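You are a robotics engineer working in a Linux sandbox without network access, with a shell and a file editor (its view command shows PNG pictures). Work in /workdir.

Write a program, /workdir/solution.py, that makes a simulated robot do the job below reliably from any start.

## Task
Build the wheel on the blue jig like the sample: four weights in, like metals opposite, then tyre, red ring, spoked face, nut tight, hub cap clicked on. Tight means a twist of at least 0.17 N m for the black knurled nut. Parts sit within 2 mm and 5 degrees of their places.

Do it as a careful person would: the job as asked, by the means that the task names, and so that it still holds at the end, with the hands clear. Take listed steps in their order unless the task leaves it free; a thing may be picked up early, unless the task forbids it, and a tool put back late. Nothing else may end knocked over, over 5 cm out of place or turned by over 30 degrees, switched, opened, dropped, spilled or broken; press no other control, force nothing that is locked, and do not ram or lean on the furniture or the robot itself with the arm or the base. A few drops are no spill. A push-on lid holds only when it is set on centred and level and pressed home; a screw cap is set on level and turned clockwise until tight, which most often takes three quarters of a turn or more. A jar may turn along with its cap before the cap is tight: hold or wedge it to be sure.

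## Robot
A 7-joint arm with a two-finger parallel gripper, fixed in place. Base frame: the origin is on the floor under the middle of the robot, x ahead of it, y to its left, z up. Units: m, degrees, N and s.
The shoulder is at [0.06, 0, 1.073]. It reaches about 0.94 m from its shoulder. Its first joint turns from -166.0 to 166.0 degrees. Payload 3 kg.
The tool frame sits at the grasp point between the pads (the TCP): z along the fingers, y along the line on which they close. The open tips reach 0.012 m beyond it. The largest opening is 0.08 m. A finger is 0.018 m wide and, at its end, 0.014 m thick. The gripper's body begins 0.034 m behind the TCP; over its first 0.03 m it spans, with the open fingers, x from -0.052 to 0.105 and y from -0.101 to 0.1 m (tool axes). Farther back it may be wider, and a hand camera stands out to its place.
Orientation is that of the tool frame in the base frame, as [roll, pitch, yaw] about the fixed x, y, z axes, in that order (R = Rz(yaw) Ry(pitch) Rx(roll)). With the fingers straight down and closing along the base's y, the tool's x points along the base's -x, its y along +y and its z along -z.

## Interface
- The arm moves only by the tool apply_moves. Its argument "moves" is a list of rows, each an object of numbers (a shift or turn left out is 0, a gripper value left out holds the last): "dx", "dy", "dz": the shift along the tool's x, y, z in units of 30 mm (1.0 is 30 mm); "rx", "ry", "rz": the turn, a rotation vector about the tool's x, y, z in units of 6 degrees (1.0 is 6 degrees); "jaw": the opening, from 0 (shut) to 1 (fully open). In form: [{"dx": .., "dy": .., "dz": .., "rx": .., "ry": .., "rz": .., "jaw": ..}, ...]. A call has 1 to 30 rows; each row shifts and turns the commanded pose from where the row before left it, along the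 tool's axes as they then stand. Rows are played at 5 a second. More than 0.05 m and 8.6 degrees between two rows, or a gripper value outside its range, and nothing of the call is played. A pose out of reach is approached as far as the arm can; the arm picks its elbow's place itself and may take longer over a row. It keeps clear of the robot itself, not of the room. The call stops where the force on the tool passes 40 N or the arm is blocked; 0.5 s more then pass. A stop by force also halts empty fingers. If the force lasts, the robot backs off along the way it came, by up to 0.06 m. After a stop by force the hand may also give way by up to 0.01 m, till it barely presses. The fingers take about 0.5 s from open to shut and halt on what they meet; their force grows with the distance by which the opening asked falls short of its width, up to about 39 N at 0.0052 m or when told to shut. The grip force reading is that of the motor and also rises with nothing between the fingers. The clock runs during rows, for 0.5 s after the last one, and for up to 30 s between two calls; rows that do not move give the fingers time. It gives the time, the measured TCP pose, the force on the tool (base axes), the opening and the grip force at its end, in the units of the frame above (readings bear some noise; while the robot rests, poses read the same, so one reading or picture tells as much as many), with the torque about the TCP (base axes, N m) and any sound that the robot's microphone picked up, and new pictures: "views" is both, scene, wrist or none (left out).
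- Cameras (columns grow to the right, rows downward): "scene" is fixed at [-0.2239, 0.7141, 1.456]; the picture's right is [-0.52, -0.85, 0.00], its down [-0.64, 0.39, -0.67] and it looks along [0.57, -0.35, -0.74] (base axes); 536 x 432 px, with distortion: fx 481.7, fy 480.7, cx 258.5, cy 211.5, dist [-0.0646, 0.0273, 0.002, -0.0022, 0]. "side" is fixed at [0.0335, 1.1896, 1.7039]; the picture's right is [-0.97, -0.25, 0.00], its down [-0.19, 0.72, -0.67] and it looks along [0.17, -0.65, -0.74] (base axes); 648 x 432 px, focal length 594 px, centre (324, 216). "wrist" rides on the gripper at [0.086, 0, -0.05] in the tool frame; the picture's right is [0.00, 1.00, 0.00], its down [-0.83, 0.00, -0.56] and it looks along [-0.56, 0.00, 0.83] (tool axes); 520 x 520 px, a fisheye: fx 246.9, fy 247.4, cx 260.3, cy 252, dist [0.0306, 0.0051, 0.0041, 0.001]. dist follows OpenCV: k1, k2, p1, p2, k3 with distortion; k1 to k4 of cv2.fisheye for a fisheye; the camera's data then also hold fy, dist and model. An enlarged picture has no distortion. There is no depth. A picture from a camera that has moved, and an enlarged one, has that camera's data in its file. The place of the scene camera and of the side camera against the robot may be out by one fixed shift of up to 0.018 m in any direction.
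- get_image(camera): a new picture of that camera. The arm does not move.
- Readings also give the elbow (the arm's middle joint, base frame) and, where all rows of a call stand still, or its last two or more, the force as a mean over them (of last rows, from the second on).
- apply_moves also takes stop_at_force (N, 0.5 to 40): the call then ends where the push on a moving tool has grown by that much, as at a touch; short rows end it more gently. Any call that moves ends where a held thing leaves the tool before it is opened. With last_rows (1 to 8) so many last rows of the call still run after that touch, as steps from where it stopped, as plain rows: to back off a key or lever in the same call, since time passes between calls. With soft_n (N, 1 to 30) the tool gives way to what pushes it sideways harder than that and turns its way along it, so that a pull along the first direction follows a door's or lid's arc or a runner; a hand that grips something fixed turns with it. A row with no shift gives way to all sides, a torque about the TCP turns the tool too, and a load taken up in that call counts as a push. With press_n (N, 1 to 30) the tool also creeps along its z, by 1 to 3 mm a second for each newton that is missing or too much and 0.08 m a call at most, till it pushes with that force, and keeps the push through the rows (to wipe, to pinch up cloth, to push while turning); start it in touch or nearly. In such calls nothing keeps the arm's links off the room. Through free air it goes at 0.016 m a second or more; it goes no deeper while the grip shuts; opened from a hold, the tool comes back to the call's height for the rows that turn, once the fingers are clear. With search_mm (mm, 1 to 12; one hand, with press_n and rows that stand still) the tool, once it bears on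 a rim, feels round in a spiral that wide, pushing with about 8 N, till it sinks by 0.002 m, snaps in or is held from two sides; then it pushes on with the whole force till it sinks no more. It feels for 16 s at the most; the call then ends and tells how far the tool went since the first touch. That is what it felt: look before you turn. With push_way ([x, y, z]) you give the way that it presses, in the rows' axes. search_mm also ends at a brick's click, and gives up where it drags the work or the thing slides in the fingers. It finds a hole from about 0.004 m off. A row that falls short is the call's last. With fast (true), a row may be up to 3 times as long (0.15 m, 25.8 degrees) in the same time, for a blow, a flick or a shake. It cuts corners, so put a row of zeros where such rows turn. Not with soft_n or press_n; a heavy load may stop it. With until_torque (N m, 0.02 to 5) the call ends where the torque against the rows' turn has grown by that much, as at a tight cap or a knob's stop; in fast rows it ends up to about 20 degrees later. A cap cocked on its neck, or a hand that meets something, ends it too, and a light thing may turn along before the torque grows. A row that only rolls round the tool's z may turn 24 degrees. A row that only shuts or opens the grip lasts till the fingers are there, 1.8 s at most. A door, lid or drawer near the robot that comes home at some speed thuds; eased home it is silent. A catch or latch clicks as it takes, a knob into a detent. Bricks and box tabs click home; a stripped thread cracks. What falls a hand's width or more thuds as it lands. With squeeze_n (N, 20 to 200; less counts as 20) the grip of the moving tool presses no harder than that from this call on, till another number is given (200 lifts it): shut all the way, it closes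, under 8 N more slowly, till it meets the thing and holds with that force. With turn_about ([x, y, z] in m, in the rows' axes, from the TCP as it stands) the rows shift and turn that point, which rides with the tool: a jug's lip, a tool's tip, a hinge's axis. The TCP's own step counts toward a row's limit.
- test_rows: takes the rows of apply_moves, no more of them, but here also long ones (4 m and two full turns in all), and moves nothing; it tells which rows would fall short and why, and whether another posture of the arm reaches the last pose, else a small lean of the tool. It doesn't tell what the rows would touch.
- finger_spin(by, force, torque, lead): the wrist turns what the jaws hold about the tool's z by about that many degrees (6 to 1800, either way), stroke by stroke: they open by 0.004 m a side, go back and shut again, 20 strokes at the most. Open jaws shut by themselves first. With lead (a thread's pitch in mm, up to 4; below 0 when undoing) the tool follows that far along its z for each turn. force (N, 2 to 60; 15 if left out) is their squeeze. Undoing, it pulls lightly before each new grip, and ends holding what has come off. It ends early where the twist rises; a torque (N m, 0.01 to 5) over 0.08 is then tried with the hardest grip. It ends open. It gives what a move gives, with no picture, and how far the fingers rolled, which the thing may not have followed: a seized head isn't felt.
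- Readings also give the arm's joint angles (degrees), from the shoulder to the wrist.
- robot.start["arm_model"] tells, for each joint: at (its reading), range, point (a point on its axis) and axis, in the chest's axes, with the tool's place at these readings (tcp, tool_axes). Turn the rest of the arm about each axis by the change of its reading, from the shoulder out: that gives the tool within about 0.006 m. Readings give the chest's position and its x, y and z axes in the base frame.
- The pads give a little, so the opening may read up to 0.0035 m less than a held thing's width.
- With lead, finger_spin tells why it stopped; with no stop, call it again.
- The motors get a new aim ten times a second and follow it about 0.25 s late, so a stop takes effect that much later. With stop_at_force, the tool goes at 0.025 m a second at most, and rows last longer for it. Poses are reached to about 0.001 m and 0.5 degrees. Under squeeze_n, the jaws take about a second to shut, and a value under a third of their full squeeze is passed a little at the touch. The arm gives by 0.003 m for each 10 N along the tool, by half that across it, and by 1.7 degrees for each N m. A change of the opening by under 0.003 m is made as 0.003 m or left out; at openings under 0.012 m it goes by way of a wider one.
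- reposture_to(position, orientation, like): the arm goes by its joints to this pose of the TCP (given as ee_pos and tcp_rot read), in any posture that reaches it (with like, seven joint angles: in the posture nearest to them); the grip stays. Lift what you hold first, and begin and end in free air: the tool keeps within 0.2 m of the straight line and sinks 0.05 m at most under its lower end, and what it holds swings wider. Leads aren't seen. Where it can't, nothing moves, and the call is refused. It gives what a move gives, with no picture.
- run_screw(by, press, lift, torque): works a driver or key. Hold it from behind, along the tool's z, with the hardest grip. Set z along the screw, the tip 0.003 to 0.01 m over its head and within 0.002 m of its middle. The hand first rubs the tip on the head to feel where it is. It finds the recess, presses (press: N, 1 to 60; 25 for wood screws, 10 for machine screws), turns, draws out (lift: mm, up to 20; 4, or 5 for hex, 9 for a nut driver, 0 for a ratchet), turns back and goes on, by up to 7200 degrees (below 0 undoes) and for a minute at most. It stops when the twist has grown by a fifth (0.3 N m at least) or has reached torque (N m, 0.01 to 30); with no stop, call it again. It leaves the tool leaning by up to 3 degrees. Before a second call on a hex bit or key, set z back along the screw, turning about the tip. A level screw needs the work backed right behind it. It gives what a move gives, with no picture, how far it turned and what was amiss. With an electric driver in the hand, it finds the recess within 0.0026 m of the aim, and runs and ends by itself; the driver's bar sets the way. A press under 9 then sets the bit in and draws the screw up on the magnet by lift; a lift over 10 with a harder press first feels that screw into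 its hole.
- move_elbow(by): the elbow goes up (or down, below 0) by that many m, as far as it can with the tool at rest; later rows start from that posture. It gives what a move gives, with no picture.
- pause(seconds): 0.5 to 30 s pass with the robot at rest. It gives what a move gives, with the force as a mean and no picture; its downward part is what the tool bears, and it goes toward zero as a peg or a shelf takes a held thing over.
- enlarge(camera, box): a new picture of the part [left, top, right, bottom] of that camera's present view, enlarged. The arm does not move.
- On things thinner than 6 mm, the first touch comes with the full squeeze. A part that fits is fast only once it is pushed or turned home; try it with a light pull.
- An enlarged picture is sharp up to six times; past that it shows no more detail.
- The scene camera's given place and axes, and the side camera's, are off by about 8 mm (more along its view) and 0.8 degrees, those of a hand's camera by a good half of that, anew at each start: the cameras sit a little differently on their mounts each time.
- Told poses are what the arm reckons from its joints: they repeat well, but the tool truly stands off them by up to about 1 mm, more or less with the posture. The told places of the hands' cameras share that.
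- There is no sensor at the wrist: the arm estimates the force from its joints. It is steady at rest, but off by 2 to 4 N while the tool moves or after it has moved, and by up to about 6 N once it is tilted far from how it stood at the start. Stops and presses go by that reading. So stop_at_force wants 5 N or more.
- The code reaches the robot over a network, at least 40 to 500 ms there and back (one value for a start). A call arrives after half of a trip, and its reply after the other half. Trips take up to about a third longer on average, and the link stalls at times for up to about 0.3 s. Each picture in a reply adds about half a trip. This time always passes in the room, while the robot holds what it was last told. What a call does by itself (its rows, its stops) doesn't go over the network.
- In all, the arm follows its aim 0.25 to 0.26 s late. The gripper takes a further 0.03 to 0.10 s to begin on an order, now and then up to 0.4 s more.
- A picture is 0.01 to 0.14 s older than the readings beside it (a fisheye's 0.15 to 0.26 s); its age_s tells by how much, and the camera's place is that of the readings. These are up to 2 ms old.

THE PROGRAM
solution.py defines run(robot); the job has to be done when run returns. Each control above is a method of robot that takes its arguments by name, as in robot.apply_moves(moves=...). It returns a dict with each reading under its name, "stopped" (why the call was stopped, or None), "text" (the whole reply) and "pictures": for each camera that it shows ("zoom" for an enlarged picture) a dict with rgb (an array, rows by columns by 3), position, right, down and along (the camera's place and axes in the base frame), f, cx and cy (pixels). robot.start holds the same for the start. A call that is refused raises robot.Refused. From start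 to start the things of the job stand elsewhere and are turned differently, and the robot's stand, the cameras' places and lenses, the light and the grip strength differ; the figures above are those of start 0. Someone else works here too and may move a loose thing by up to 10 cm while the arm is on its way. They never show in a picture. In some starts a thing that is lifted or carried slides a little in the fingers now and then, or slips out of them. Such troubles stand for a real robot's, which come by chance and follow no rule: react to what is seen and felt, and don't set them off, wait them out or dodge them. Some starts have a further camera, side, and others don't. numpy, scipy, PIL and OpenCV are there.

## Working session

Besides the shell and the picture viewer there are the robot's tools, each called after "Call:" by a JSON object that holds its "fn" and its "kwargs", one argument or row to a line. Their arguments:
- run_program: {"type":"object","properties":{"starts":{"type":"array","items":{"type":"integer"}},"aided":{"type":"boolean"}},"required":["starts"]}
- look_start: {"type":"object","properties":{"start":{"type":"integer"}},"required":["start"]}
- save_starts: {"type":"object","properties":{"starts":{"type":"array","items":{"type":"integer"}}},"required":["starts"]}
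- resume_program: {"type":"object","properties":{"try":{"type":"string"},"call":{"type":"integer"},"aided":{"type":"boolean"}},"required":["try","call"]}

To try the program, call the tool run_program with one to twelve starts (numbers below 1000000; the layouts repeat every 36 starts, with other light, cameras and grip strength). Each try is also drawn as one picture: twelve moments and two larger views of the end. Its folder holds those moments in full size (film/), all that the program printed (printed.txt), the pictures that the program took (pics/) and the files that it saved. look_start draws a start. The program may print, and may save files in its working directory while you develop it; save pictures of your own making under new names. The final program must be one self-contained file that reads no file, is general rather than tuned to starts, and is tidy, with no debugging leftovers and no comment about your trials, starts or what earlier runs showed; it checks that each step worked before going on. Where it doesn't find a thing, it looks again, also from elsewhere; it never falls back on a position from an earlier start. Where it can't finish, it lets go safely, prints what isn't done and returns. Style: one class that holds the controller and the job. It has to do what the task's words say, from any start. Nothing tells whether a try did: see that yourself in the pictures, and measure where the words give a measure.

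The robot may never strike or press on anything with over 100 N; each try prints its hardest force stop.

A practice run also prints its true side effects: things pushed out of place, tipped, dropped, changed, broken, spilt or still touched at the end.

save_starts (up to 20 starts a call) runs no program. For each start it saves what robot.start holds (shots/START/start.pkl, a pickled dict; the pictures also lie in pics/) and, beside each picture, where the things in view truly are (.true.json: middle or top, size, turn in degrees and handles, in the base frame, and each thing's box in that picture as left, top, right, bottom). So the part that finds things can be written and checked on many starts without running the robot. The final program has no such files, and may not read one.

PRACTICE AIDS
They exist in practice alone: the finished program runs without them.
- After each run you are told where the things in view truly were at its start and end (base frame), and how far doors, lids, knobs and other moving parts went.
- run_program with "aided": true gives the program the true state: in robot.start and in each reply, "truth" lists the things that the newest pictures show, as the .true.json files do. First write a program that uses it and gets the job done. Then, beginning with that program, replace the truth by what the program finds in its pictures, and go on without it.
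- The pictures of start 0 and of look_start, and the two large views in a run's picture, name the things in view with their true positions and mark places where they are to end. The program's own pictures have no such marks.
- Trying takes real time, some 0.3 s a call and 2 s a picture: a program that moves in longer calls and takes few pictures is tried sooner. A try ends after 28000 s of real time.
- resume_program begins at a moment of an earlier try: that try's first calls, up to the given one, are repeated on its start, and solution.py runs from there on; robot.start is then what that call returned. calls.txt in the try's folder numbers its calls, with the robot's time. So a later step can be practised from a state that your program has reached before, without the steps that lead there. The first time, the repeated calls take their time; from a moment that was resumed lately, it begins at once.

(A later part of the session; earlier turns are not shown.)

```bash
cd /workdir && sed -n 1,400p src/e_job.py
```

```text
class WheelBuilder:
    """Drives the robot through the job. A step that goes wrong raises RuntimeError."""

    def __init__(self, robot):
        self.robot, self.reading = robot, robot.start
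        self.lens = robot.start["pictures"]["wrist"]
        self.camera_on_tool = compose(inverse(self.tool), Pose(*view_of(self.lens)[1:]))
        self.mount, self.gains = np.zeros(6), white_balance(self.lens)
        self.wheel = self.bench = self.aim = self.last_seen = None
        self.stack, self.sample = [(BARREL, HERE)], []
        self.parts = [SimpleNamespace(key=key, kind=KINDS[key], seat=upright(np.r_[x, y, KINDS[key].seat] * MM),
                                      pose=None, seen_at=None, handled=False, done=False)
                      for key, x, y in ORDER]
        self.bumps, self.misses = [], []
        self.holding = self.grip = self.held_width = None

    # ------------------------------------------------------------ moving

    @property
    def tool(self):
        axes = Rotation.from_euler("xyz", self.reading["tcp_rot"], degrees=True).as_matrix()
        return Pose(np.array(self.reading["ee_pos"]), axes)

    @property
    def held_pose(self):
        return compose(self.tool, inverse(self.grip))

    def rows_through(self, poses, pace):
        rows, last = [], self.tool
        for pose in poses:
            shift, twist = pose.at - last.at, turn_between(last.axes, pose.axes)
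            count = max(1, int(np.ceil(max(np.linalg.norm(shift) / 0.046, np.linalg.norm(twist) / 8.2) / pace)))
            for i in range(count):
                step = np.r_[shift @ last.axes @ turn(twist * i / count) / 0.03, twist / 6] / count
                rows.append(dict(zip(("dx", "dy", "dz", "rx", "ry", "rz"), step.tolist())))
            last = pose
        return rows

    def play(self, poses, pace=1.0, rest=0, jaw=None, **options):
        """Moves the tool through some poses; tells whether the move ran to its end."""
        rows = self.rows_through(poses, pace) + [{} for _ in range(rest)]
        if jaw is not None:
            rows[0]["jaw"] = float(np.clip(jaw / 0.08, 0, 1))
        if pace > 1:
            options["fast"] = True
        for first in range(0, len(rows), 30):
            self.reading = self.robot.apply_moves(moves=rows[first:first + 30], **options)
            if self.holding and self.reading["grip_width"] < self.held_width - 4 * MM:
                lost, self.holding = self.holding, None
                lost.seen_at = self.tool.at
                raise RuntimeError(f"the {lost.kind.name} slipped out of the fingers")
            if self.reading["stopped"]:
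                return False
        return True

    def set_jaw(self, opening):
        self.play([], rest=1, jaw=opening)

    def rise(self, by):
        self.play([lifted(self.tool, by)])

    def feel_to(self, goal, force=7.0, rest=0):
        """Moves slowly to a pose and stops at a touch; tells how far over it the tool ended."""
        self.play([goal], rest=rest, stop_at_force=force)
        return self.tool.at[2] - goal.at[2]

    def built(self):
        """The (shape, pose) of the barrel and of what is on it so far."""
        return [(shape, compose(self.wheel, place)) for shape, place in self.stack] if self.wheel else []

    def posts(self, but=None, more=()):
        """All known things as upright cylinders: x, y, radius and top."""
        things = self.built() + self.sample + list(more)
        things += [(part.kind.shape, part.pose) for part in self.parts if part.pose and part is not but]
        posts = [post for thing in things for post in posts_of(*thing)]
        return np.array(posts + [(0, 0, 2, BENCH)])

    def room_at(self, places, but=None):
        """How far some places on the bench are from all things and from its edge."""
        posts = self.posts(but)[:-1]
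        room = (np.linalg.norm(places[:, None, :2] - posts[:, :2], axis=-1) - posts[:, 2]).min(1)
        return np.minimum(room, map_values(self.bench, self.bench.elbow_room, places))

    def lift_needed(self, tool):
        """How far the tool has to rise for the hand and its load to pass over everything near."""
        points = np.r_[finger_points(self.reading["grip_width"])[::5], BODY]
        if self.holding:
            shape, place = self.holding.kind.shape, inverse(self.grip)
            rim = shape.radius * heading(np.arange(0, 360, 20))
            points = np.r_[points, place.at + np.r_[rim, rim + shape.height * UP] @ place.axes.T]
        points, posts = tool.at + points @ tool.axes.T, self.posts()
        near = np.linalg.norm(points[:, None, :2] - posts[:, :2], axis=-1) < posts[:, 2] + 25 * MM
        tops = (near * posts[:, 3]).max(1)
        if self.bench:
            tops = np.maximum(tops, BENCH + map_values(self.bench, self.bench.skyline, points))
        # Any loose part may have been moved under the way since it was seen.
        return float((np.maximum(tops, BENCH + TYRE.height - 2 * MM) - points[:, 2]).max() + 10 * MM)

    def over(self, tool):
        """The pose from which the tool can feel its way down to a pose near the bench."""
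        return backed(tool, max(self.lift_needed(tool), 45 * MM))

    def route(self, goal, pace, bulge):
        """Poses along an arc round the robot, bent aside by a share of its length, to above the goal."""
        ends = []
        for pose in (self.tool, goal):
            _, lean = yaw_and_lean(pose.axes)
            ends.append(np.array([bearing(pose.at), apart(pose.at, SHOULDER), pose.at[2], swing(pose), lean]))
        change = np.abs(ends[1] - ends[0])
        length = max(apart(self.tool.at, goal.at) / 0.04, (change[0] + np.hypot(*change[3:])) / 8)
        count, aside = int(length / pace) + 1, bulge * np.cross(UP, goal.at - self.tool.at)
        poses = [self.tool]
        for share in np.arange(1, count) / count:
            angle, radius, z, swung, lean = ends[0] + share * (ends[1] - ends[0])
            place = polar(angle, radius, max(z, 0.8)) + 4 * share * (1 - share) * aside
            poses.append(within_reach(Pose(place, hand_axes(angle + swung, lean))))
        poses.append(goal)
        floors = np.array([pose.at[2] + self.lift_needed(pose) for pose in poses])
        floors = np.max([floors, np.r_[floors[1:], 0], np.r_[0, floors[:-1]]], 0)
        return [Pose(np.r_[pose.at[:2], max(pose.at[2], floor)], pose.axes) for pose, floor in zip(poses, floors)]

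    def carrying_route(self, goal):
        """The route that keeps a held part over the bare bench the most."""
        choices = []
        for bulge in (0, -0.15, 0.15, -0.3, 0.3):
            poses = self.route(goal, 1.0, bulge)
            room = self.room_at(compose(stacked(poses), inverse(self.grip)).at) - self.holding.kind.shape.radius
            choices.append((ramp(room, 0.04, -0.01).sum() + 3 * abs(bulge), poses))
        return min(choices, key=lambda choice: choice[0])[1]

    def travel(self, goal, rest=2, **options):
        """Goes to a pose over the top of all things, and comes straight down on it."""
        # An elbow that has sagged to one side would meet the robot's body.
        if abs((self.reading["elbow"] - SHOULDER) @ heading(bearing(self.tool.at) + 90)) > 0.11:
            self.reading = self.robot.move_elbow(by=0.3)
        pace, poses = (1.0, self.carrying_route(goal)) if self.holding else (2.0, self.route(goal, 2.0, 0))
        if poses[0].at[2] > self.tool.at[2] + 3 * MM:
            self.play(poses[:1])
        lower = poses[-1].at[2] > goal.at[2] + 3 * MM
        arrived = self.play(poses[1:], pace, **({} if lower else dict(options, rest=rest)))
        if arrived and lower:
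            arrived = self.play([goal], rest=rest, **options)
        if not arrived or np.linalg.norm(self.tool.at - goal.at) > 10 * MM:
            self.bumps.append(goal)
            raise RuntimeError("the arm didn't get where it was sent")

    # ------------------------------------------------------------ looking

    def view(self, picture):
        """A wrist picture with its colours and its camera's pose corrected."""
        return view_of(dict(picture, rgb=np.uint8(np.clip(picture["rgb"] * self.gains, 0, 255))), self.mount)

    def views(self, pictures):
        return [self.view(picture) for picture in pictures]

    def zoom(self, place, radius):
        """An enlarged wrist picture of all within a radius of a place."""
        camera = nudged(compose(self.tool, self.camera_on_tool), self.mount)
        half = np.clip(self.lens["f"] * radius / np.linalg.norm(place - camera.at), 35, 150)
        centre = np.clip(project(View(self.lens, *camera), place), half, len(self.lens["rgb"]) - 1 - half)
        box = [int(v) for v in np.r_[centre - half, centre + half]]
        return self.view(self.robot.enlarge(camera="wrist", box=box)["pictures"]["zoom"])

    def screen(self, things=()):
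        """A test for points that lie in the fingers or in some (shape, pose) things."""
        tool, opening = self.tool, self.reading["grip_width"]
        return lambda points: np.any([is_finger(tool, opening, points)]
                                     + [is_inside(*thing, points) for thing in things], 0)

    def hover_over(self, place, aside=0.04, away=0.1, swung=360, lean=None, **options):
        """Brings a place into the wrist camera's view, `away` beyond the fingers."""
        if lean is None:
            lean = np.clip(150 * (apart(place, SHOULDER) - 0.6), 0, 35)
        axes = hand_axes(bearing(place) + swung, lean)
        goal = within_reach(Pose(place - axes @ np.array([aside, 0, away]), axes))
        self.travel(within_reach(Pose(goal.at + max(self.lift_needed(goal), 0) * UP, axes)), **options)

    def sweep(self, bearings):
        """Wide wrist pictures of the bench from high up, along some bearings from the robot."""
        pictures, radii = [], [0.47, 0.63, 0.79]
        for angle in (angle for angle in bearings if FREE_BEARINGS[0] < angle < FREE_BEARINGS[1]):
            for radius in radii:
                self.travel(Pose(polar(angle, radius, 0.99), hand_axes(angle, 15)), jaw=0.08, views="wrist")
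                pictures.append(self.reading["pictures"]["wrist"])
            radii.reverse()
        return pictures

    def find_wheel(self):
        """Finds the barrel on its jig and measures the camera's mount on it; returns the pictures taken."""
        place, clear = bluest_spot(map(view_of, self.robot.start["pictures"].values()))
        ahead = bearing(place if clear > 0.03 else self.tool.at)
        pictures = []
        for offsets in ((30, 15, 0, -15, -30), (-45, -60, -75), (45, 60, 75)):
            pictures += self.sweep([ahead + offset for offset in offsets])
            place, clear = bluest_spot(self.views(pictures))
            if clear > 0.3 and self.calibrate(np.r_[place[:2], FOOT]):
                return pictures
        raise RuntimeError("the barrel on the blue jig wasn't found")

    def calibrate(self, foot):
        """Looks at the barrel from several sides; tells whether it stands near a place."""
        self.wheel, spins, sightings = upright(foot), range(0, 90, 10), []
        looks = [(360, 35, 0, 0.085), (360, 10, 0, 0.075), (270, 0, 0, 0.075),
                 (180, 0, 0, 0.075), (180, 0, -0.06, 0.16)]
        for index, look in enumerate(looks):
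            swung, lean, aside, away = look
            pose, place = self.wheel, self.wheel.at + 34 * MM * UP
            self.hover_over(place, aside, away, swung, lean, rest=3)
            view = self.zoom(place, 0.05 if sightings else 0.065)
            for reach in (15, 8) if sightings else (40, 15):
                guesses = [upright(np.r_[pose.at[:2], FOOT + z * MM], spin) for spin in spins for z in (0, -6, 6)]
                pose, quality = fit_pose(view, self.stack, guesses, (20, 20, 10, 2, 2, 10), reach, self.screen())
            if quality > 0.5:
                sightings.append((view, pose))
                self.wheel, spins = upright(np.r_[pose.at[:2], FOOT]), [azimuth(pose.axes[:, 0])]
            elif index < 5:
                looks.append(look)
        if len(sightings) < 4:
            return False
        self.mount, wheel, _ = fit_mount(sightings)
        self.wheel = upright(wheel.at, (azimuth(wheel.axes[:, 0]) + 60) % 90 - 60)
        return True

    def sight(self, part, place, reach):
        """The pose of a loose part near a place on the bench, and how well it fits the picture."""
        shape = part.kind.shape
        view = self.zoom(place + shape.height / 2 * UP, max(shape.radius, 13 * MM) + (reach + 6) * MM)
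        pose, quality = fit_loose(view, part.key, place, reach, self.screen())
        return settled(view, shape, pose), quality

    def wheel_in(self, view, thing):
        """The wheel's pose as a picture shows it past a (shape, pose) thing; the barrel has some play on the jig."""
        guesses = [nudged(self.wheel, (0, 0, 0, 0, 0, spin)) for spin in (0, -5, 5)]
        pose, quality = fit_pose(view, self.stack, guesses, (1, 1, 0.4, 0.1, 0.1, 4), 3, self.screen([thing]))
        return upright(pose.at, azimuth(pose.axes[:, 0])) if quality > 0.45 else self.wheel

    def look_twice(self, aim, place, radius, on_wheel=None):
        """Wide views of a point from the side and from above, and close looks at a place near it.

        The arm stands a little off its told poses, so looks at a thing `on_wheel` are trued up on the wheel.
        """
        views, looks = [], []
        for swung, lean, aside in ((270, 0, -0.02), (360, 30, 0.01)):
            self.hover_over(aim, aside, 0.08, swung, lean, jaw=0.08, views="wrist")
            views.append(self.view(self.reading["pictures"]["wrist"]))
            close = self.zoom(place, radius)
            if on_wheel:
                close = close._replace(at=close.at + self.wheel.at - self.wheel_in(close, on_wheel).at)
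            looks.append((close, self.screen(self.built())))
        return views, looks

    def fallen_pose(self, shape, aim, spot):
        return fit_fallen(self.look_twice(aim, spot, max(shape.radius, 0.013) + 0.02)[1], shape, spot)

    def examine(self, part, place):
        """Looks for a part at a place, from high up first; one that was handled near there may have tumbled."""
        shape = part.kind.shape
        for aside, away, lean in ((-0.02, 0.23, 15), (0.04, 0.1, None)):
            self.hover_over(place + shape.height * UP, aside, away, lean=lean)
            pose, quality = self.sight(part, place, 14)
            if quality < 0.25:
                break
        if part.handled and apart(place, part.seen_at) < 0.2 and (quality < SEEN_WELL or part.key in ("nut", "cap")):
            spot = place + max(shape.height / 2, 10 * MM) * UP
            fallen = self.fallen_pose(shape, spot, spot)
            if fallen:
                return steadied(shape, fallen), 0.5
        return pose, quality

    def claim(self, part, spots):
        """Takes a close look at the likeliest spots, and gives the part the pose that fits best."""
        shape, near = part.kind.shape, self.wheel.at if part.seen_at is None else part.seen_at
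        others = self.sample + [(other.kind.shape, other.pose) for other in self.parts if other.pose]
        taken = [(middle(*other), other[0].radius + 4 * MM) for other in others] + [(self.wheel.at, 0.03)]

        def is_free(place):
            return apart(place, SHOULDER) < 0.93 and all(apart(place, at) > radius for at, radius in taken)

        spots = sorted(spots, key=lambda spot: apart(spot[1], near) - spot[0])
        best, found = SEEN_WELL, None
        for place in [place for score, place in spots if score > 0.2 and is_free(place)][:4]:
            pose, quality = self.examine(part, place)
            quality -= 0.1 * sum(apart(miss, middle(shape, pose)) < 0.012 for miss in self.misses)
            if quality > best and is_free(middle(shape, pose)):
                best, found = quality, pose
            if best > (0.6 if shape is WEIGHT else 0.44):
                break
        if found:
            part.pose, part.seen_at = found, found.at

    def claim_all(self, pictures):
        """Looks for all missing parts in some wide pictures; tells whether none is missing now."""
        missing = [part for part in self.parts if not part.pose]
        spots = candidates(self.views(pictures), {part.key for part in missing})
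        for part in sorted(missing, key=lambda part: -part.kind.shape.radius):
            self.claim(part, spots[part.key])
        return all(part.pose for part in missing)

    def search(self, near=None):
        """Looks for the missing parts: round a place first, then over more and more of the bench."""
        pictures = []
        if near is not None:
            for aside in (-6, 6):
                self.hover_over(polar(bearing(near) + aside, apart(near, SHOULDER), BENCH), 0.05, 0.17,
                                jaw=0.08, views="wrist")
                pictures.append(self.reading["pictures"]["wrist"])
            if self.claim_all(pictures):
                return
        for offsets in ((-22, -7, 8, 23, 38), (53, 68, -37, -52)):
            pictures += self.sweep([bearing(self.wheel.at) + offset for offset in offsets])
            if self.claim_all(pictures):
                return

    def pose_on_wheel(self, part):
        """Where a part is on the wheel, if it is there: over its seat, or where the wheel's look has changed."""
        shape, seat = part.kind.shape, compose(self.wheel, part.seat)
        top, radius = seat.at + shape.height * UP, max(shape.radius, 0.025) + 0.008
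        views, looks = self.look_twice(self.aim, top, radius, (shape, seat))
        pose = fit_twice(looks, shape, [lifted(seat, z * MM) for z in (0, 4, 9, 14)], 4)
        if pose and pose.at[2] > seat.at[2] - 3 * MM:
            return pose, views
        dome = [disc(self.wheel.at + z * MM * UP, min(45, (85 - z) / 0.6) * MM, 2.5 * MM) for z in range(0, 84, 3)]
        spot, clear = changed_spot(self.last_seen, views, np.concatenate(dome), max(shape.radius, 0.01))
        return (self.fallen_pose(shape, self.aim, spot) if clear > 0.15 else None), views

    def pose_beside_wheel(self, part, views):
        """Where a part leans or stands on edge near the wheel, if the bench's look has changed there."""
        shape, size = part.kind.shape, max(part.kind.shape.radius, 0.01)
        places = disc(np.r_[self.wheel.at[:2], BENCH + 0.7 * size], 0.15, 3 * MM)
        for _ in range(3):
            spot, clear = changed_spot(self.last_seen, views, places, size)
            pose = self.fallen_pose(shape, spot, spot) if clear > 0.15 else None
            if pose:
                return steadied(shape, pose)
            places = places[apart(places, spot) > 2 * size]
        return None

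    def find(self, part):
        """Makes sure of a part's pose; returns the views of the wheel, if it was looked for there."""
        views = None
        if not part.pose and part.seen_at is not None and apart(part.seen_at, self.wheel.at) < 0.1:
            part.pose, views = self.pose_on_wheel(part)
        if not part.pose:
            self.search(part.seen_at)
        if not part.pose and views:
            part.pose = self.pose_beside_wheel(part, views)
        if not part.pose:
            part.seen_at = self.wheel.at
            raise RuntimeError(f"the {part.kind.name} wasn't found")
        return views

    def survey(self):
        """Finds the barrel, the finished sample, the loose parts and whatever else stands on the bench."""
        pictures = self.find_wheel()
        views, known = self.views(pictures), [(self.wheel.at, 0.06)]
        for _, place in candidates(views, ["sample"])["sample"][:1]:
            self.sample = [(part.kind.shape, compose(upright(place), part.seat)) for part in self.parts]
            known.append((place, 0.06))
        if not self.claim_all(pictures):
            self.search()
        known += [(resting_place(part.kind.shape, part.pose), part.kind.shape.radius + 12 * MM)
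                  for part in self.parts if part.pose]
        self.bench = bench_map(views, known)
        self.aim = self.wheel.at + 55 * MM * UP
        self.last_seen, _ = self.look_twice(self.aim, self.aim, 0.03)

    # ------------------------------------------------------------ planning

    def costs(self, tools, fingers, posts):
        """How awkward each tool pose is: endless if out of reach, over BLOCKED if the hand would touch something."""
        costs, reached = np.full(len(tools.at), np.inf), can_reach(tools)
        if not reached.any():
            return costs
        tools = pick(tools, reached)
        tips, body = (tools.at[:, None] + points @ tools.axes.transpose(0, 2, 1) for points in (fingers, BODY))
        gap = np.minimum(clearance(tips, posts[:-1]), clearance(body, posts) - 2 * MM)
        lack = np.max([0.4 * MM - gap, BENCH + 0.5 * MM - tips[..., 2].min(1), MM - spare_reach(tools) / 2.5], 0)
        tips = tips[:, ::3]
        room = np.where(tips[..., 2] < BENCH + 16 * MM, map_values(self.bench, self.bench.room, tips), 1).min(1)
        tips_sunk, body_sunk, rims_sunk = (
            (BENCH + map_values(self.bench, layer, points) - points[..., 2]).max(1) for layer, points in
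            ((self.bench.heights, tips), (self.bench.heights, body), (self.bench.rims, body)))
        bumped = sum((apart(tools.at, bump.at) < 0.02) * (tools.at[:, 2] < bump.at[2] + MM)
                     * (ramp((tools.axes * bump.axes).sum((1, 2)), 2.9, 3)
                        + ramp(np.abs(tools.axes[..., 1] @ bump.axes[:, 1]), 0.5, 1)) for bump in self.bumps)
        costs[reached] = (8 * ramp(gap, 6 * MM, 0) ** 2 + 12 * ramp(room, 16 * MM, 6 * MM) + 15 * bumped
                          + 12 * ramp(tips_sunk, -3 * MM, 3 * MM) + 4 * ramp(body_sunk, -3 * MM, 20 * MM)
                          + 20 * ramp(rims_sunk, 0, 12 * MM) + 200 * tools.axes[:, 2, 1] ** 2
                          + 4 * ramp(spare_reach(tools), 15 * MM, 0) ** 2 + ((swing(tools) - 300) / 250) ** 2
                          + BLOCKED * (lack > 0) * (1 + lack / MM))
        return costs

    def best_pose(self, poses, grip, fingers, posts, like=None):
        """Of a part's possible poses, the one where a grip suits the arm best, and its cost.

        A part that isn't upright costs extra, and so does a hand that is turned away from the axes `like`.
        """
        tools, quarters = compose(poses, grip), tilt(poses) / 90
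```

```bash
cd /workdir && sed -n 400,800p src/e_job.py; cat src/z_run.py
```

```text
        tools, quarters = compose(poses, grip), tilt(poses) / 90
        costs = self.costs(tools, fingers, posts) + 28 * quarters.round() + 70 * np.abs(quarters - quarters.round())
        if like is not None:
            costs += 20 * np.linalg.norm(tools.axes - like, axis=(1, 2))
        return pick(poses, costs.argmin()), costs.min()

    def plan(self, part, goals, more=()):
        """The best grip that takes a part from where it is to one of some goal poses, or None."""
        shape, pose, postures = part.kind.shape, part.pose, [HERE]
        grips = standing_grips(part.kind, is_small(shape)) if tilt(pose) < STEEPEST else []
        if shape is not TYRE and tilt(pose) > 25:
            grips += fallen_grips(part.kind)
        if is_small(shape) and tilt(pose) < 1:
            postures += [nudged(HERE, (0, 0, 2.5, rolled, 0, 0)) for rolled in (-7, 7)]
        elif shape is WEIGHT:
            postures.append(resting(WEIGHT, 180))
        starts = compose(pose, all_round(np.zeros(3), 6, postures))
        posts, best = self.posts(part, more), SimpleNamespace(cost=BLOCKED)
        for grip in sorted(grips, key=lambda grip: grip.cost):
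            if grip.cost < best.cost:
                start, taking = self.best_pose(starts, grip.pose, finger_points(grip.width * MM, 9 * MM), posts)
                if grip.cost + taking < best.cost:
                    goal, leaving = self.best_pose(goals, grip.pose, finger_points(grip.width * MM, 4 * MM), posts)
                    if grip.cost + taking + leaving < best.cost:
                        best = SimpleNamespace(cost=grip.cost + taking + leaving, grip=grip, start=start, goal=goal)
        return best if best.cost < BLOCKED else None

    def bench_goals(self, part, near):
        """The poses in which a part may be let go at a few roomy places, in easy reach and clear of the wheel."""
        shape, grid = part.kind.shape, self.bench.grid[::4, ::4].reshape(-1, 3)
        moved, from_wheel, from_robot = (apart(grid, place) for place in (near, self.wheel.at, SHOULDER))
        merit = (np.minimum(self.room_at(grid, part), 0.09) - 0.1 * moved - 0.1 * from_wheel - 0.05 * (moved < 0.06)
                 - (np.abs(from_wheel - 0.3) > 0.13) - (np.abs(from_robot - 0.63) > 0.14))
        spots = []
        while len(spots) < 4:
            spots.append(grid[merit.argmax()])
            merit[apart(grid, spots[-1]) < 0.06] -= 1
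        tippings = (0, -8, 8, 82, 90, 98, 180) if is_small(shape) else (0,) if shape is TYRE else (0, -40, 40)
        return all_round(spots, 15, [resting(shape, tipped) for tipped in tippings])

    def on_wheel(self, part, height):
        """The place on the wheel for a part's underside, `height` mm over the barrel's foot."""
        return compose(self.wheel, upright(np.r_[part.seat.at[:2], height * MM])).at

    def wheel_goals(self, part):
        """The poses in which a part may be let go on the wheel; at arm's length a weight may go in tipped."""
        postures = [HERE]
        if part.kind.shape is WEIGHT and apart(self.wheel.at, SHOULDER) > 0.83:
            postures += [nudged(HERE, (0, 0, 2.5, *7 * heading(way))) for way in range(0, 360, 45)]
        return all_round(self.on_wheel(part, part.kind.release), 3, postures)

    # ------------------------------------------------------------ handling

    def approach(self, part, goals):
        """Brings the open hand over a part for a grip that suits one of some goals; returns that plan, or None."""
        shape = part.kind.shape
        for _ in range(4):
            plan = self.plan(part, goals)
            if not plan:
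                return None
            self.travel(self.over(compose(plan.start, plan.grip.pose)), jaw=(plan.grip.width + 9) * MM)
            place = resting_place(shape, part.pose)
            if tilt(part.pose) > 1 or place[2] > BENCH + 7 * MM:
                return plan
            part.pose, quality = self.sight(part, place, 8)
            if quality < SEEN_WELL:
                break
            shift = resting_place(shape, part.pose) - place
            if np.linalg.norm(shift) < 4 * MM and tilt(part.pose) < 1:
                plan.start = Pose(plan.start.at + shift, plan.start.axes)
                return plan
        part.pose = None
        raise RuntimeError(f"the {part.kind.name} is no longer where it was")

    def take(self, part, goals):
        """Picks a part up with a grip that suits one of some goals; tells whether there is such a grip."""
        plan = self.approach(part, goals)
        if not plan:
            return False
        grip, grasp, part.handled = plan.grip, compose(plan.start, plan.grip.pose), True
        if self.feel_to(grasp) > 1.5 * MM and self.feel_to(grasp, 10) > np.clip(grip.held - 3, 2, 4) * MM:
            self.bumps.append(self.tool)
            part.pose, part.seen_at = None, grasp.at
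            raise RuntimeError(f"the hand met something beside the {part.kind.name}")
        self.set_jaw(0)
        part.pose, part.seen_at, self.held_width = None, grasp.at, self.reading["grip_width"]
        if not -3.5 < self.held_width / MM - grip.width < 1.5:
            self.misses.append(middle(part.kind.shape, plan.start))
            self.set_jaw((grip.width + 9) * MM)
            raise RuntimeError(f"the fingers didn't close on the {part.kind.name}")
        # Shutting has centred the part between the fingers.
        in_hand = compose(inverse(self.tool), plan.start)
        in_hand.at[1] = inverse(grip.pose).at[1]
        self.holding, self.grip = part, inverse(in_hand)
        return True

    def check_grip(self):
        """Measures how the held part has slid and swivelled in the fingers; tells whether it is in them."""
        shape, pose, best = self.holding.kind.shape, self.held_pose, (None, 0.0)
        view = self.zoom(middle(shape, pose), max(shape.radius, 13 * MM) + 13 * MM)
        hinge, is_screen = hinge_of(self.tool, pose), self.screen(self.built())
        on_hinge = compose(inverse(hinge), pose)
        if len(visible_edges(view, [(shape, on_hinge)], hinge, is_screen)[0]) < 2 * FEW_EDGES:
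            return True
        # A weight is too slim to tell its distance by its size.
        spread = (0.2 if shape is WEIGHT else 3, 0.7, 2, 1.5, 5, 0)
        for swivels in (range(-12, 13, 6), range(-70, 71, 10)):
            guesses = [nudged(hinge, (0, 0, slid, 0, swivel, 0))
                       for slid in (0, -4, -8) for swivel in sorted(swivels, key=abs)]
            found = fit_pose(view, [(shape, on_hinge)], guesses, spread, 7, is_screen)
            if found[1] > best[1] + 0.05:
                best = found
            if best[1] > 0.5:
                break
        if best[1] > 0.33:
            self.grip = compose(inverse(compose(best[0], on_hinge)), self.tool)
        return best[1] > 0.25

    def let_go(self, by=4):
        self.holding = None
        self.set_jaw(self.reading["grip_width"] + by * MM)

    def put_down(self, goals):
        """Sets the held part on the bench in one of some poses."""
        part = self.holding
        for _ in range(2):
            goal, _ = self.best_pose(goals, self.grip, finger_points(self.held_width, 9 * MM), self.posts())
            self.travel(self.over(compose(goal, self.grip)))
            self.check_grip()
            if np.linalg.norm(turn_between(goal.axes, self.held_pose.axes)) < 7:
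                break
        *place, height = resting_place(part.kind.shape, self.held_pose)
        self.feel_to(lifted(self.tool, BENCH - height - 1.5 * MM), force=5)
        part.seen_at = np.r_[place, BENCH]
        part.pose = upright(part.seen_at) if tilt(self.held_pose) < 45 else None
        self.let_go(8)
        self.rise(40 * MM)

    def move_away(self, part):
        """Moves a part to a roomy place, turning it as far toward upright as the arm can; tells whether it could."""
        goals = self.bench_goals(part, part.pose.at)
        taken = self.take(part, goals)
        if taken:
            self.put_down(goals)
        return taken

    def set_aside(self, part):
        """Moves a part away, and before that the loose parts that hem it in."""
        def gap(other):
            return apart(middle(other.kind.shape, other.pose), place) - other.kind.shape.radius

        place = middle(part.kind.shape, part.pose)
        others = [other for other in self.parts if other.pose and not other.done and other is not part]
        neighbours = takewhile(lambda other: gap(other) < 0.07, sorted(others, key=gap))
        while not self.move_away(part):
            if not any(map(self.move_away, neighbours)):
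                part.pose = None
                raise RuntimeError(f"the hand can't get at the {part.kind.name}")

    def make_room(self, part):
        """Moves a part away in good time if the growing wheel would hem it in."""
        self.find(part)
        earlier = [(other.kind.shape, compose(self.wheel, other.seat))
                   for other in takewhile(lambda other: other is not part, self.parts)]
        if earlier and apart(part.pose.at, self.wheel.at) < 0.16:
            now, later = (self.plan(part, self.wheel_goals(part), more) for more in ((), earlier))
            if not later or now and later.cost > now.cost + 12:
                self.set_aside(part)

    def fetch(self, part):
        """Picks a part up so that it can be put on the wheel, moving it elsewhere first if need be."""
        for _ in range(6):
            self.find(part)
            if tilt(part.pose) < STEEPEST and self.take(part, self.wheel_goals(part)):
                return
            self.set_aside(part)
        raise RuntimeError(f"no grip takes the {part.kind.name} to the wheel")

    # ------------------------------------------------------------ building

    def line_up(self, part):
        """Brings the held part just over its place; returns the tool's pose for letting it go."""
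        kind, tool = part.kind, None
        over = BARREL.height + (13 - kind.release) * MM
        fingers = finger_points(self.held_width, 5 * MM)
        for _ in range(5):
            goal, cost = self.best_pose(self.wheel_goals(part), self.grip, fingers, self.posts(), tool and tool.axes)
            if cost > 2.6 * BLOCKED:
                break
            before, tool = tool, compose(goal, self.grip)
            if before and np.linalg.norm(turn_between(before.axes, tool.axes)) < 4 and apart(before.at, tool.at) < 4 * MM:
                return tool
            self.travel(lifted(tool, over))
            if not self.check_grip():
                break
            self.wheel = self.wheel_in(self.zoom(self.wheel.at + 40 * MM * UP, 0.042), (kind.shape, self.held_pose))
        raise RuntimeError(f"the {kind.name} sits badly in the fingers")

    def is_in(self, part):
        """Whether the held part has gone far enough into its place to be let go."""
        self.check_grip()
        miss = (self.held_pose.at - self.on_wheel(part, part.kind.release)) / MM
        tipped = part.kind.shape is WEIGHT and tilt(self.held_pose) > 4
        return miss[2] < (5 if tipped else 3) and np.hypot(*miss[:2]) < 4 and tilt(self.held_pose) < 10

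    def insert(self, part):
        """Lowers the held part into its place, feeling for the way in where it catches."""
        kind = part.kind
        for _ in range(3):
            tool = self.line_up(part)
            self.play([lifted(tool, (kind.entry + 7 - kind.release) * MM)])
            self.feel_to(lifted(tool, (kind.entry + 2 - kind.release) * MM))
            caught = self.feel_to(tool) > 1.5 * MM
            if self.is_in(part):
                return
            if caught:
                self.play([], rest=10, press_n=8, search_mm=3, push_way=(-UP @ self.tool.axes).tolist())
                if self.is_in(part):
                    return
        raise RuntimeError(f"the {kind.name} didn't go into its place")

    def press(self, part, opening, force):
        """Presses a part home with both finger tips, `opening` mm apart."""
        place, choices = self.on_wheel(part, part.kind.seat + 4) + part.kind.shape.height * UP, []
        for lean in (0, 10, 17, 24, 30, 36):
            grip = Pose(-lowest_edge(lean), hand_axes(0, lean))
            pose, cost = self.best_pose(all_round(place), grip, finger_points(opening * MM), self.posts(part))
            choices.append((cost + (lean / 12) ** 2, compose(pose, grip)))
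        tool = min(choices, key=lambda choice: choice[0])[1]
        self.travel(lifted(tool, 22 * MM), rest=0, jaw=opening * MM)
        self.feel_to(lifted(tool, -(5 + 0.4 * force) * MM), force)
        self.rise(30 * MM)

    def longest_stroke(self, nut):
        """Tool poses for the longest clockwise stroke round the seated nut that the arm can make."""
        seats, strokes = all_round(self.on_wheel(nut, nut.kind.seat), STROKE_STEP), []
        for grip in standing_grips(nut.kind, shallow=False):
            tools = compose(seats, grip.pose)
            free = self.costs(tools, finger_points(NUT_OPENING), self.posts(nut)) < BLOCKED
            for is_free, run in groupby(np.argsort(-swing(tools)), key=free.item):
                stroke = [pick(tools, index) for index in run][:36]
                if is_free and len(stroke) > 5:
                    strokes.append((np.log(len(stroke)) - grip.cost / 12, stroke))
        if not strokes:
            raise RuntimeError("the hand can't turn the nut")
        return max(strokes, key=lambda entry: entry[0])[1]

    def twist(self, poses, pace=1):
        """Grips the nut, turns it through some poses and lets go; tells the twist that it took at the end."""
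        if not self.play([self.tool, *poses], pace, jaw=0):
            raise RuntimeError("the hand was stopped while it turned the nut")
        if self.reading["grip_width"] < 20 * MM:
            raise RuntimeError("the nut isn't between the fingers")
        gripping = self.reading["torque"][2]
        self.set_jaw(NUT_OPENING)
        return gripping - self.reading["torque"][2]

    def screw_down(self, nut):
        """Turns the nut down the stud, stroke by stroke; tells whether it was felt to be tight."""
        stroke, proud, drop = self.longest_stroke(nut), self.miss(nut)[2], THREAD_PITCH * STROKE_STEP / 360
        long, short, twists = len(stroke) - 1, min(len(stroke) - 1, 12), []
        # A hand that points straight down only rolls, which it may do fast, and can stay higher over the face.
        quick, lowest = (3, 1.2) if abs(yaw_and_lean(stroke[0].axes)[1]) < 1 else (1, 0)

        def along(steps, sinking=0.0):
            return [lifted(stroke[step], max(proud - step * sinking, lowest) * MM) for step in range(steps + 1)]

        def wind(steps, pace, felt=0):
            nonlocal proud
            poses = along(steps, drop)
            twists.extend(self.twist([pose]) for pose in poses[1:felt + 1])
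            self.twist(poses[:felt:-pace][::-1], pace)
            proud -= steps * drop
            if not self.play(along(steps)[:-1:pace][::-1], pace):
                raise RuntimeError("the hand was stopped on its way back round the nut")

        self.travel(lifted(*along(0), 18 * MM), jaw=NUT_OPENING)
        nut.pose = None
        if self.feel_to(*along(0), force=10) > 2 * MM:
            raise RuntimeError("the fingers didn't get round the nut")
        self.set_jaw(0)
        weakness = ramp(self.reading["grip_force"], 34, 22)
        while proud > long * drop + 0.3:
            wind(long, quick)
        # Strong jaws that slip round a tight nut rock the wheel, so strokes near the seat are short and slow.
        while proud > -0.3 * THREAD_PITCH:
            wind(short, 1)
        # The knurl makes the twist come and go, so it is felt at several angles.
        while proud > -3 * THREAD_PITCH:
            wind(short, 1, felt=4)
            if max(twists[-4:]) >= TIGHT and np.mean(twists[-4:]) >= TIGHT / 2:
                break
        # Weak jaws get the nut well past that only as they rattle over the knurl.
        for _ in range(round(weakness * 5 * 360 / STROKE_STEP / long)):
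            wind(long, quick)
        # The barrel has turned along through its play on the jig: it is set square again.
        self.play(along(1)[1:])
        self.twist([compose(nudged(self.wheel, (0, 0, 0, 0, 0, 4.5)), compose(inverse(self.wheel), self.tool))])
        return max(twists) >= TIGHT

    def miss(self, part):
        """How far a part is from its seat, in mm."""
        return (part.pose.at - compose(self.wheel, part.seat).at) / MM

    def is_seated(self, part):
        """Whether a part is home; those that are only laid in are drawn down by the nut in the end."""
        miss = self.miss(part)
        return (np.hypot(*miss[:2]) < 2.5 and -3 < miss[2] < (1.8 if part.key in DRIVEN_HOME else 2.7)
                and tilt(part.pose) < (8 if is_small(part.kind.shape) else 4))

    def is_started(self, part):
        """Whether a part sits over its seat so that pressing or turning will bring it home."""
        return (part.key in DRIVEN_HOME and np.hypot(*self.miss(part)[:2]) < 3
                and tilt(part.pose) < (15 if is_small(part.kind.shape) else 5))

    def fit_part(self, part):
        """Puts a part on the wheel, or goes on with one that is there already, and checks how it sits."""
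        kind = part.kind
        self.find(part)
        if not self.is_seated(part) and not self.is_started(part):
            self.fetch(part)
            self.insert(part)
            if part.key == "cap":
                self.feel_to(lifted(self.tool, -14 * MM), 25)
            self.let_go()
            part.pose = upright(self.on_wheel(part, kind.release))
            self.rise(30 * MM)
        elif part.key == "tyre":
            self.press(part, 62, 20)
        elif part.key == "cap":
            self.press(part, 0, 28)
        part.seen_at = self.wheel.at
        holds = part.key != "nut" or self.screw_down(part)
        part.pose = None
        views = self.find(part)
        if not self.is_seated(part):
            raise RuntimeError(f"the {kind.name} doesn't sit in its place")
        self.stack.append((kind.shape, part.seat))
        part.pose, part.done, self.last_seen = compose(self.wheel, part.seat), holds, views
        if not holds:
            print(f"The nut is down, but its twist wasn't felt to reach {TIGHT} N m.")

    def free_hand(self):
        """Leaves the hand empty and over all things."""
        if self.holding:
            self.put_down(self.bench_goals(self.holding, self.tool.at))
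        elif self.reading["grip_force"] > 5:
            self.let_go()
        self.rise(max(self.lift_needed(self.tool), 5 * MM))

    def reposture(self, angle, radius, z, swung=180.0):
        """Goes by the joints to a place round the robot, with the fingers down and the elbow up."""
        first = min(angle, 150.0)
        self.reading = self.robot.reposture_to(position=polar(angle, radius, z).tolist(),
                                               orientation=[180.0, 0.0, angle + swung],
                                               like=[first, 0.0, angle - first, 120.0, 0.0, 60.0, 180.0 - swung])

    def straighten(self):
        """Brings the arm into a plain posture high over the bench; one that is hooked round the mast backs out."""
        angle = float(bearing(self.tool.at) + 150) % 360 - 150
        self.play([within_reach(lifted(self.tool, max(1.03 - self.tool.at[2], 0)))])
        for detour in [[]] + [ROUND_THE_MAST] * 2 * (angle > 100):
            with suppress(self.robot.Refused):
                for place in detour:
                    self.reposture(*place)
                return self.reposture(min(angle, 70.0), 0.52, 1.05, 300.0)

    def persist(self, step, *what, tries=6):
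        """Tries a step until it works."""
        for attempt in range(1, tries + 1):
            try:
                self.free_hand()
                if attempt > 1 or not self.wheel:
                    self.straighten()
                return step(*what)
            except (RuntimeError, self.robot.Refused) as trouble:
                if attempt == tries:
                    raise
                print(f"Trying again: {trouble}")

    def build(self):
        try:
            self.persist(self.survey, tries=3)
            for part in self.parts:
                self.persist(self.make_room, part)
            for part in self.parts:
                self.persist(self.fit_part, part)
        except (RuntimeError, self.robot.Refused) as trouble:
            print(f"Giving up: {trouble}")
        try:
            self.persist(self.rise, 50 * MM)
        except (RuntimeError, self.robot.Refused) as trouble:
            print(f"The hand may not be clear: {trouble}")
        left = [part.kind.name for part in self.parts if not part.done]
        print("Not done: " + ", ".join(left) if left else "The wheel is built.")


def run(robot):
    WheelBuilder(robot).build()
```

```bash
cd /workdir && cat src/z_dev.py; cat ed.py lg.sh sm.sh; awk 'length>120 {print FILENAME": "FNR": "length}' src/[a-e]_*.py; ls runs | tail -5; df -h . | tail -1
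```

```text
import functools, pickle, traceback, time
np.set_printoptions(precision=1, suppress=True, linewidth=200)
LOG = open('log.txt', 'w'); FITS = []; CUR = []
def log(*a):
    print(*a, file=LOG, flush=True)
_fit = fit_pose
def fit_pose(view, group, guesses, spread, reach, is_screen):
    pose, q = _fit(view, group, guesses, spread, reach, is_screen)
    b = CUR[0]; n = len(FITS); FITS.append(0)
    p, w = visible_edges(view, group, pose, is_screen)
    im = view.picture['rgb'][..., ::-1].copy()
    if len(p):
        px, nn = edge_pixels(view, pose, p, w); o, s = snap(slopes(view.picture['rgb'], 1.0), px, nn, 1.5)
        for u, oo, ss in zip(px, o, s):
            cv2.circle(im, tuple(np.int32(u * 16)), 16, (0, 255, 0) if ss > 0.4 and abs(oo) < 1.2 else (255, 0, 255), -1, cv2.LINE_AA, 4)
    cv2.imwrite(f'f{n:03d}.jpg', im, [cv2.IMWRITE_JPEG_QUALITY, 85])
    d = compose(inverse(guesses[0]), pose)
    log(f'      fit {n} q={q:.2f} n={len(p)} d', d.at / MM, turn_between(np.eye(3), d.axes))
    pic = dict(view.picture, rgb=cv2.imencode('.png', view.picture['rgb'])[1])
    pickle.dump(dict(pic=pic, cam=tuple(view[1:]), group=[(s.height, tuple(p)) for s, p in group], guesses=[tuple(g) for g in guesses], spread=spread, reach=reach,
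                     tool=tuple(b.tool), opening=b.reading['grip_width'], pose=tuple(pose), q=q), open(f'f{n:03d}.pkl', 'wb'))
    return pose, q
def brief(x):
    if isinstance(x, SimpleNamespace) and hasattr(x, 'key'): return x.key
    if isinstance(x, SimpleNamespace) and hasattr(x, 'grip'):
        a = compose(x.start, x.grip.pose); g = compose(x.goal, x.grip.pose)
        return f'cost {x.cost:.0f} w {x.grip.width:.0f} held {x.grip.held:.1f} lean {yaw_and_lean(a.axes)[1]:.0f}>{yaw_and_lean(g.axes)[1]:.0f} roll {np.degrees(a.axes[2,1]):.0f} sw {swing(a):.0f}>{swing(g):.0f} tilt {tilt(x.start):.0f}>{tilt(x.goal):.0f}'
    if isinstance(x, Pose): return f'{x.at / MM} t{tilt(x):.0f}' if x.at.ndim == 1 else ""
    if isinstance(x, tuple): return ' '.join(brief(v) for v in x)
    if isinstance(x, (float, np.floating)): return f'{x:.4g}'
    if isinstance(x, (list, np.ndarray)): return ''
    return str(x)[:40]
def wrap(name, pre):
    f = getattr(WheelBuilder, name)
    @functools.wraps(f)
    def g(self, *a, **k):
        if pre: log(f"{self.reading['clock']:.0f}s c{self.robot.n} > {name}", brief(a))
        r = f(self, *a, **k)
        if not pre or r is not None: log(f'   {name}', '' if pre else brief(a), '->', brief(r))
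        return r
    setattr(WheelBuilder, name, g)
for n in 'fit_part move_away put_down screw_down search press'.split():
    if hasattr(WheelBuilder, n): wrap(n, True)
for n in 'plan sight'.split(): wrap(n, False)
TW = []
_tw = WheelBuilder.twist
def tw(self, *a): r = _tw(self, *a); TW.append(f"{round(r * 100)}{'' if len(a[0]) < 2 else '|'}"); return r
WheelBuilder.twist = tw
_sd = WheelBuilder.screw_down
def sd(self, *a):
    try: return _sd(self, *a)
    finally: log("twists", *TW[-24:]); TW.clear()
WheelBuilder.screw_down = sd
NAMES = dict(brass='brass wheel', steel='steel wheel', tyre='crawler tyre', ring='bead ring', face='spoked', nut='knurled', cap='hub cap')
def truth(self, part, near):
    ts = [t for t in self.robot.truth.values() if NAMES[part.key] in t['name']]
    if not ts: return ''
    t = min(ts, key=lambda t: np.linalg.norm(np.array(t['centre']) - near))
    return f"TRUE {(np.array(t['centre']) - self.wheel.at) / MM} t{t['tilt']} err {(near - np.array(t['centre'])) / MM}"
_cs = changed_spot
def changed_spot(b, a, places, size):
    r = _cs(b, a, places, size); foot = CUR[0].wheel.at; log('   changed', (r[0] - foot) / MM, round(r[1], 2))
    pickle.dump(([tuple(v) for v in b], [tuple(v) for v in a], foot, size), open(f'ch{len(FITS):03d}.pkl', 'wb')); return r
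_fd = WheelBuilder.find
def fd(self, part):
    if part.pose: return _fd(self, part)
    try: return _fd(self, part)
    finally:
        if part.pose:
            m = middle(part.kind.shape, part.pose)
            log('FOUND', part.key, self.miss(part), f't{tilt(part.pose):.1f}', f'f{len(FITS) - 1}', truth(self, part, m))
        else: log('LOST', part.key, truth(self, part, self.wheel.at))
WheelBuilder.find = fd
_in = WheelBuilder.is_in
def ii(self, part):
    r = _in(self, part); m = (self.held_pose.at - self.on_wheel(part, part.kind.release)) / MM
    if not r or np.abs(m).max() > 1.5: log('   is_in', r, m, round(tilt(self.held_pose), 1))
    return r
WheelBuilder.is_in = ii
_ls = WheelBuilder.longest_stroke
def ls(self, nut):
    s = _ls(self, nut); log('stroke', len(s), 'lean', round(yaw_and_lean(s[0].axes)[1]), 'swings', round(swing(s[0])), round(swing(s[-1]))); return s
WheelBuilder.longest_stroke = ls
_sv = WheelBuilder.survey
def sv(self):
    _sv(self); log('wheel', self.wheel.at / MM, round(apart(self.wheel.at, SHOULDER), 3), round(azimuth(self.wheel.axes[:, 0])))
    pickle.dump(dict(bench=vars(self.bench), wheel=tuple(self.wheel), parts=[p.pose and tuple(p.pose) for p in self.parts]), open('survey.pkl', 'wb'))
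WheelBuilder.survey = sv
_cg = WheelBuilder.check_grip
def cg(self):
    g = self.grip; r = _cg(self); d = compose(g, inverse(self.grip))
    if np.linalg.norm(d.at) > 1.8 * MM or tilt(d) > 3 or not r: log('   GRIP moved', r, d.at / MM, round(tilt(d), 1), f'f{len(FITS) - 1}')
    return r
WheelBuilder.check_grip = cg
class Spy:
    def __init__(s, r): s.r = r; s.n = 0; s.truth = {}; s.start = r.start; s.Refused = r.Refused
    def __getattr__(s, name):
        def call(**k):
            s.n += 1; r = INJECT(s, name, k) or getattr(s.r, name)(**k)
            if r.get('truth') and r.get('pictures'):
                seen = {t['name'] for t in r['truth']}
                s.truth = {**{a: t for a, t in s.truth.items() if t['name'] not in seen}, **{(t['name'], i): t for i, t in enumerate(r['truth'])}}
            if name != 'enlarge':
                heard = [l for l in r['text'].split('\n') if l.startswith(('heard', 'search', 'felt'))]
                opts = {a: b for a, b in k.items() if a in ('press_n', 'until_torque') or a == 'stop_at_force' and b > 7}
                if r['stopped'] or heard or opts or VERBOSE or max(np.abs(r['ft_force'])) > 8:
                    log(f"      c{s.n} {opts} at", np.array(r['ee_pos']) / MM, 'F', r['ft_force'], 'T', r['torque'], 'w', r['grip_width'], r['grip_force'], (r['stopped'] or '')[:110], heard or '', r['tcp_rot'] if VERBOSE or 'until_torque' in opts else '', r.get('heard', ''))
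            return r
        return call
VERBOSE = False
INJECT = lambda *a: None
_print = print
def print(*a, **k):
    _print(*a, **k)
    if 'file' not in k: log('PRINT', *a)
def run(robot):
    b = WheelBuilder(Spy(robot)); CUR.append(b)
    try: b.build()
    except Exception: traceback.print_exc(file=LOG); print(traceback.format_exc()[-400:])
    log('mount', b.mount, 'wheel', b.wheel and b.wheel.at / MM, 'cpu', time.process_time()); LOG.flush()
class F:
    def __init__(s,p): s.p='src/'+p+'.py'; s.s=open(s.p).read()
    def sub(s,old,new):
        assert s.s.count(old)==1,(s.s.count(old),old[:70]); s.s=s.s.replace(old,new); open(s.p,'w').write(s.s)
    def between(s,a,b,new):
        i=s.s.index(a); j=s.s.index(b,i); s.s=s.s[:i]+new+s.s[j:]; open(s.p,'w').write(s.s)
A,B,C,D,E,Z=(F(n) for n in 'a_geo b_vis c_map d_plan e_job z_dev'.split())
#!/bin/sh
# condensed log
grep -v '^      fit' runs/$1/log.txt | sed 's/stopped in row \([0-9]*\): the force on the tool changed.*/touch/; s/  */ /g; s/\[ /[/g; s/ \]/]/g' | cut -c1-${2:-170}
#!/bin/sh
# one-run summary: only what is unusual
for d in runs/$1_*; do echo "== ${d#runs/} $(grep -h '^wheel' $d/log.txt | sed 's/  */ /g')"; sh lg.sh ${d#runs/} 400 | python3 -c "
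import sys,re
last=None; out=[]; mx=0; cs=[]
for l in sys.stdin:
    l=l.rstrip()
    if l.startswith('FOUND'):
        v=[float(x) for x in re.search(r'\[(.*?)\]',l).group(1).split()]; t=float(re.search(r' t([\d.]+)',l).group(1))
        if max(map(abs,v))<1.3 and t<3: continue
    elif l.startswith(' plan'):
        m=re.search(r'cost (\d+)',l)
        if m and int(m.group(1))<20: continue
    elif l.startswith(' sight'):
        if float(l.split()[-1])>0.42 or ' 14 ->' in l: continue
    elif re.match(r'\d+s c\d+ > (fit_part|screw_down|put_down)',l) or l.startswith(('wheel','mount','stroke','twists',' screw_down -> True','PRINT The wheel is')): continue
    if l!=last: print(l[:${2:-125}])
    last=l
" | head -${3:-14}; done
src/b_vis.py: 210: 122
src/b_vis.py: 215: 130
src/c_map.py: 41: 121
src/e_job.py: 590: 122
064_start195
064_start196
064_start197
065_start193
066_start192
/dev/vda        252G   15G   67G  18% /
```

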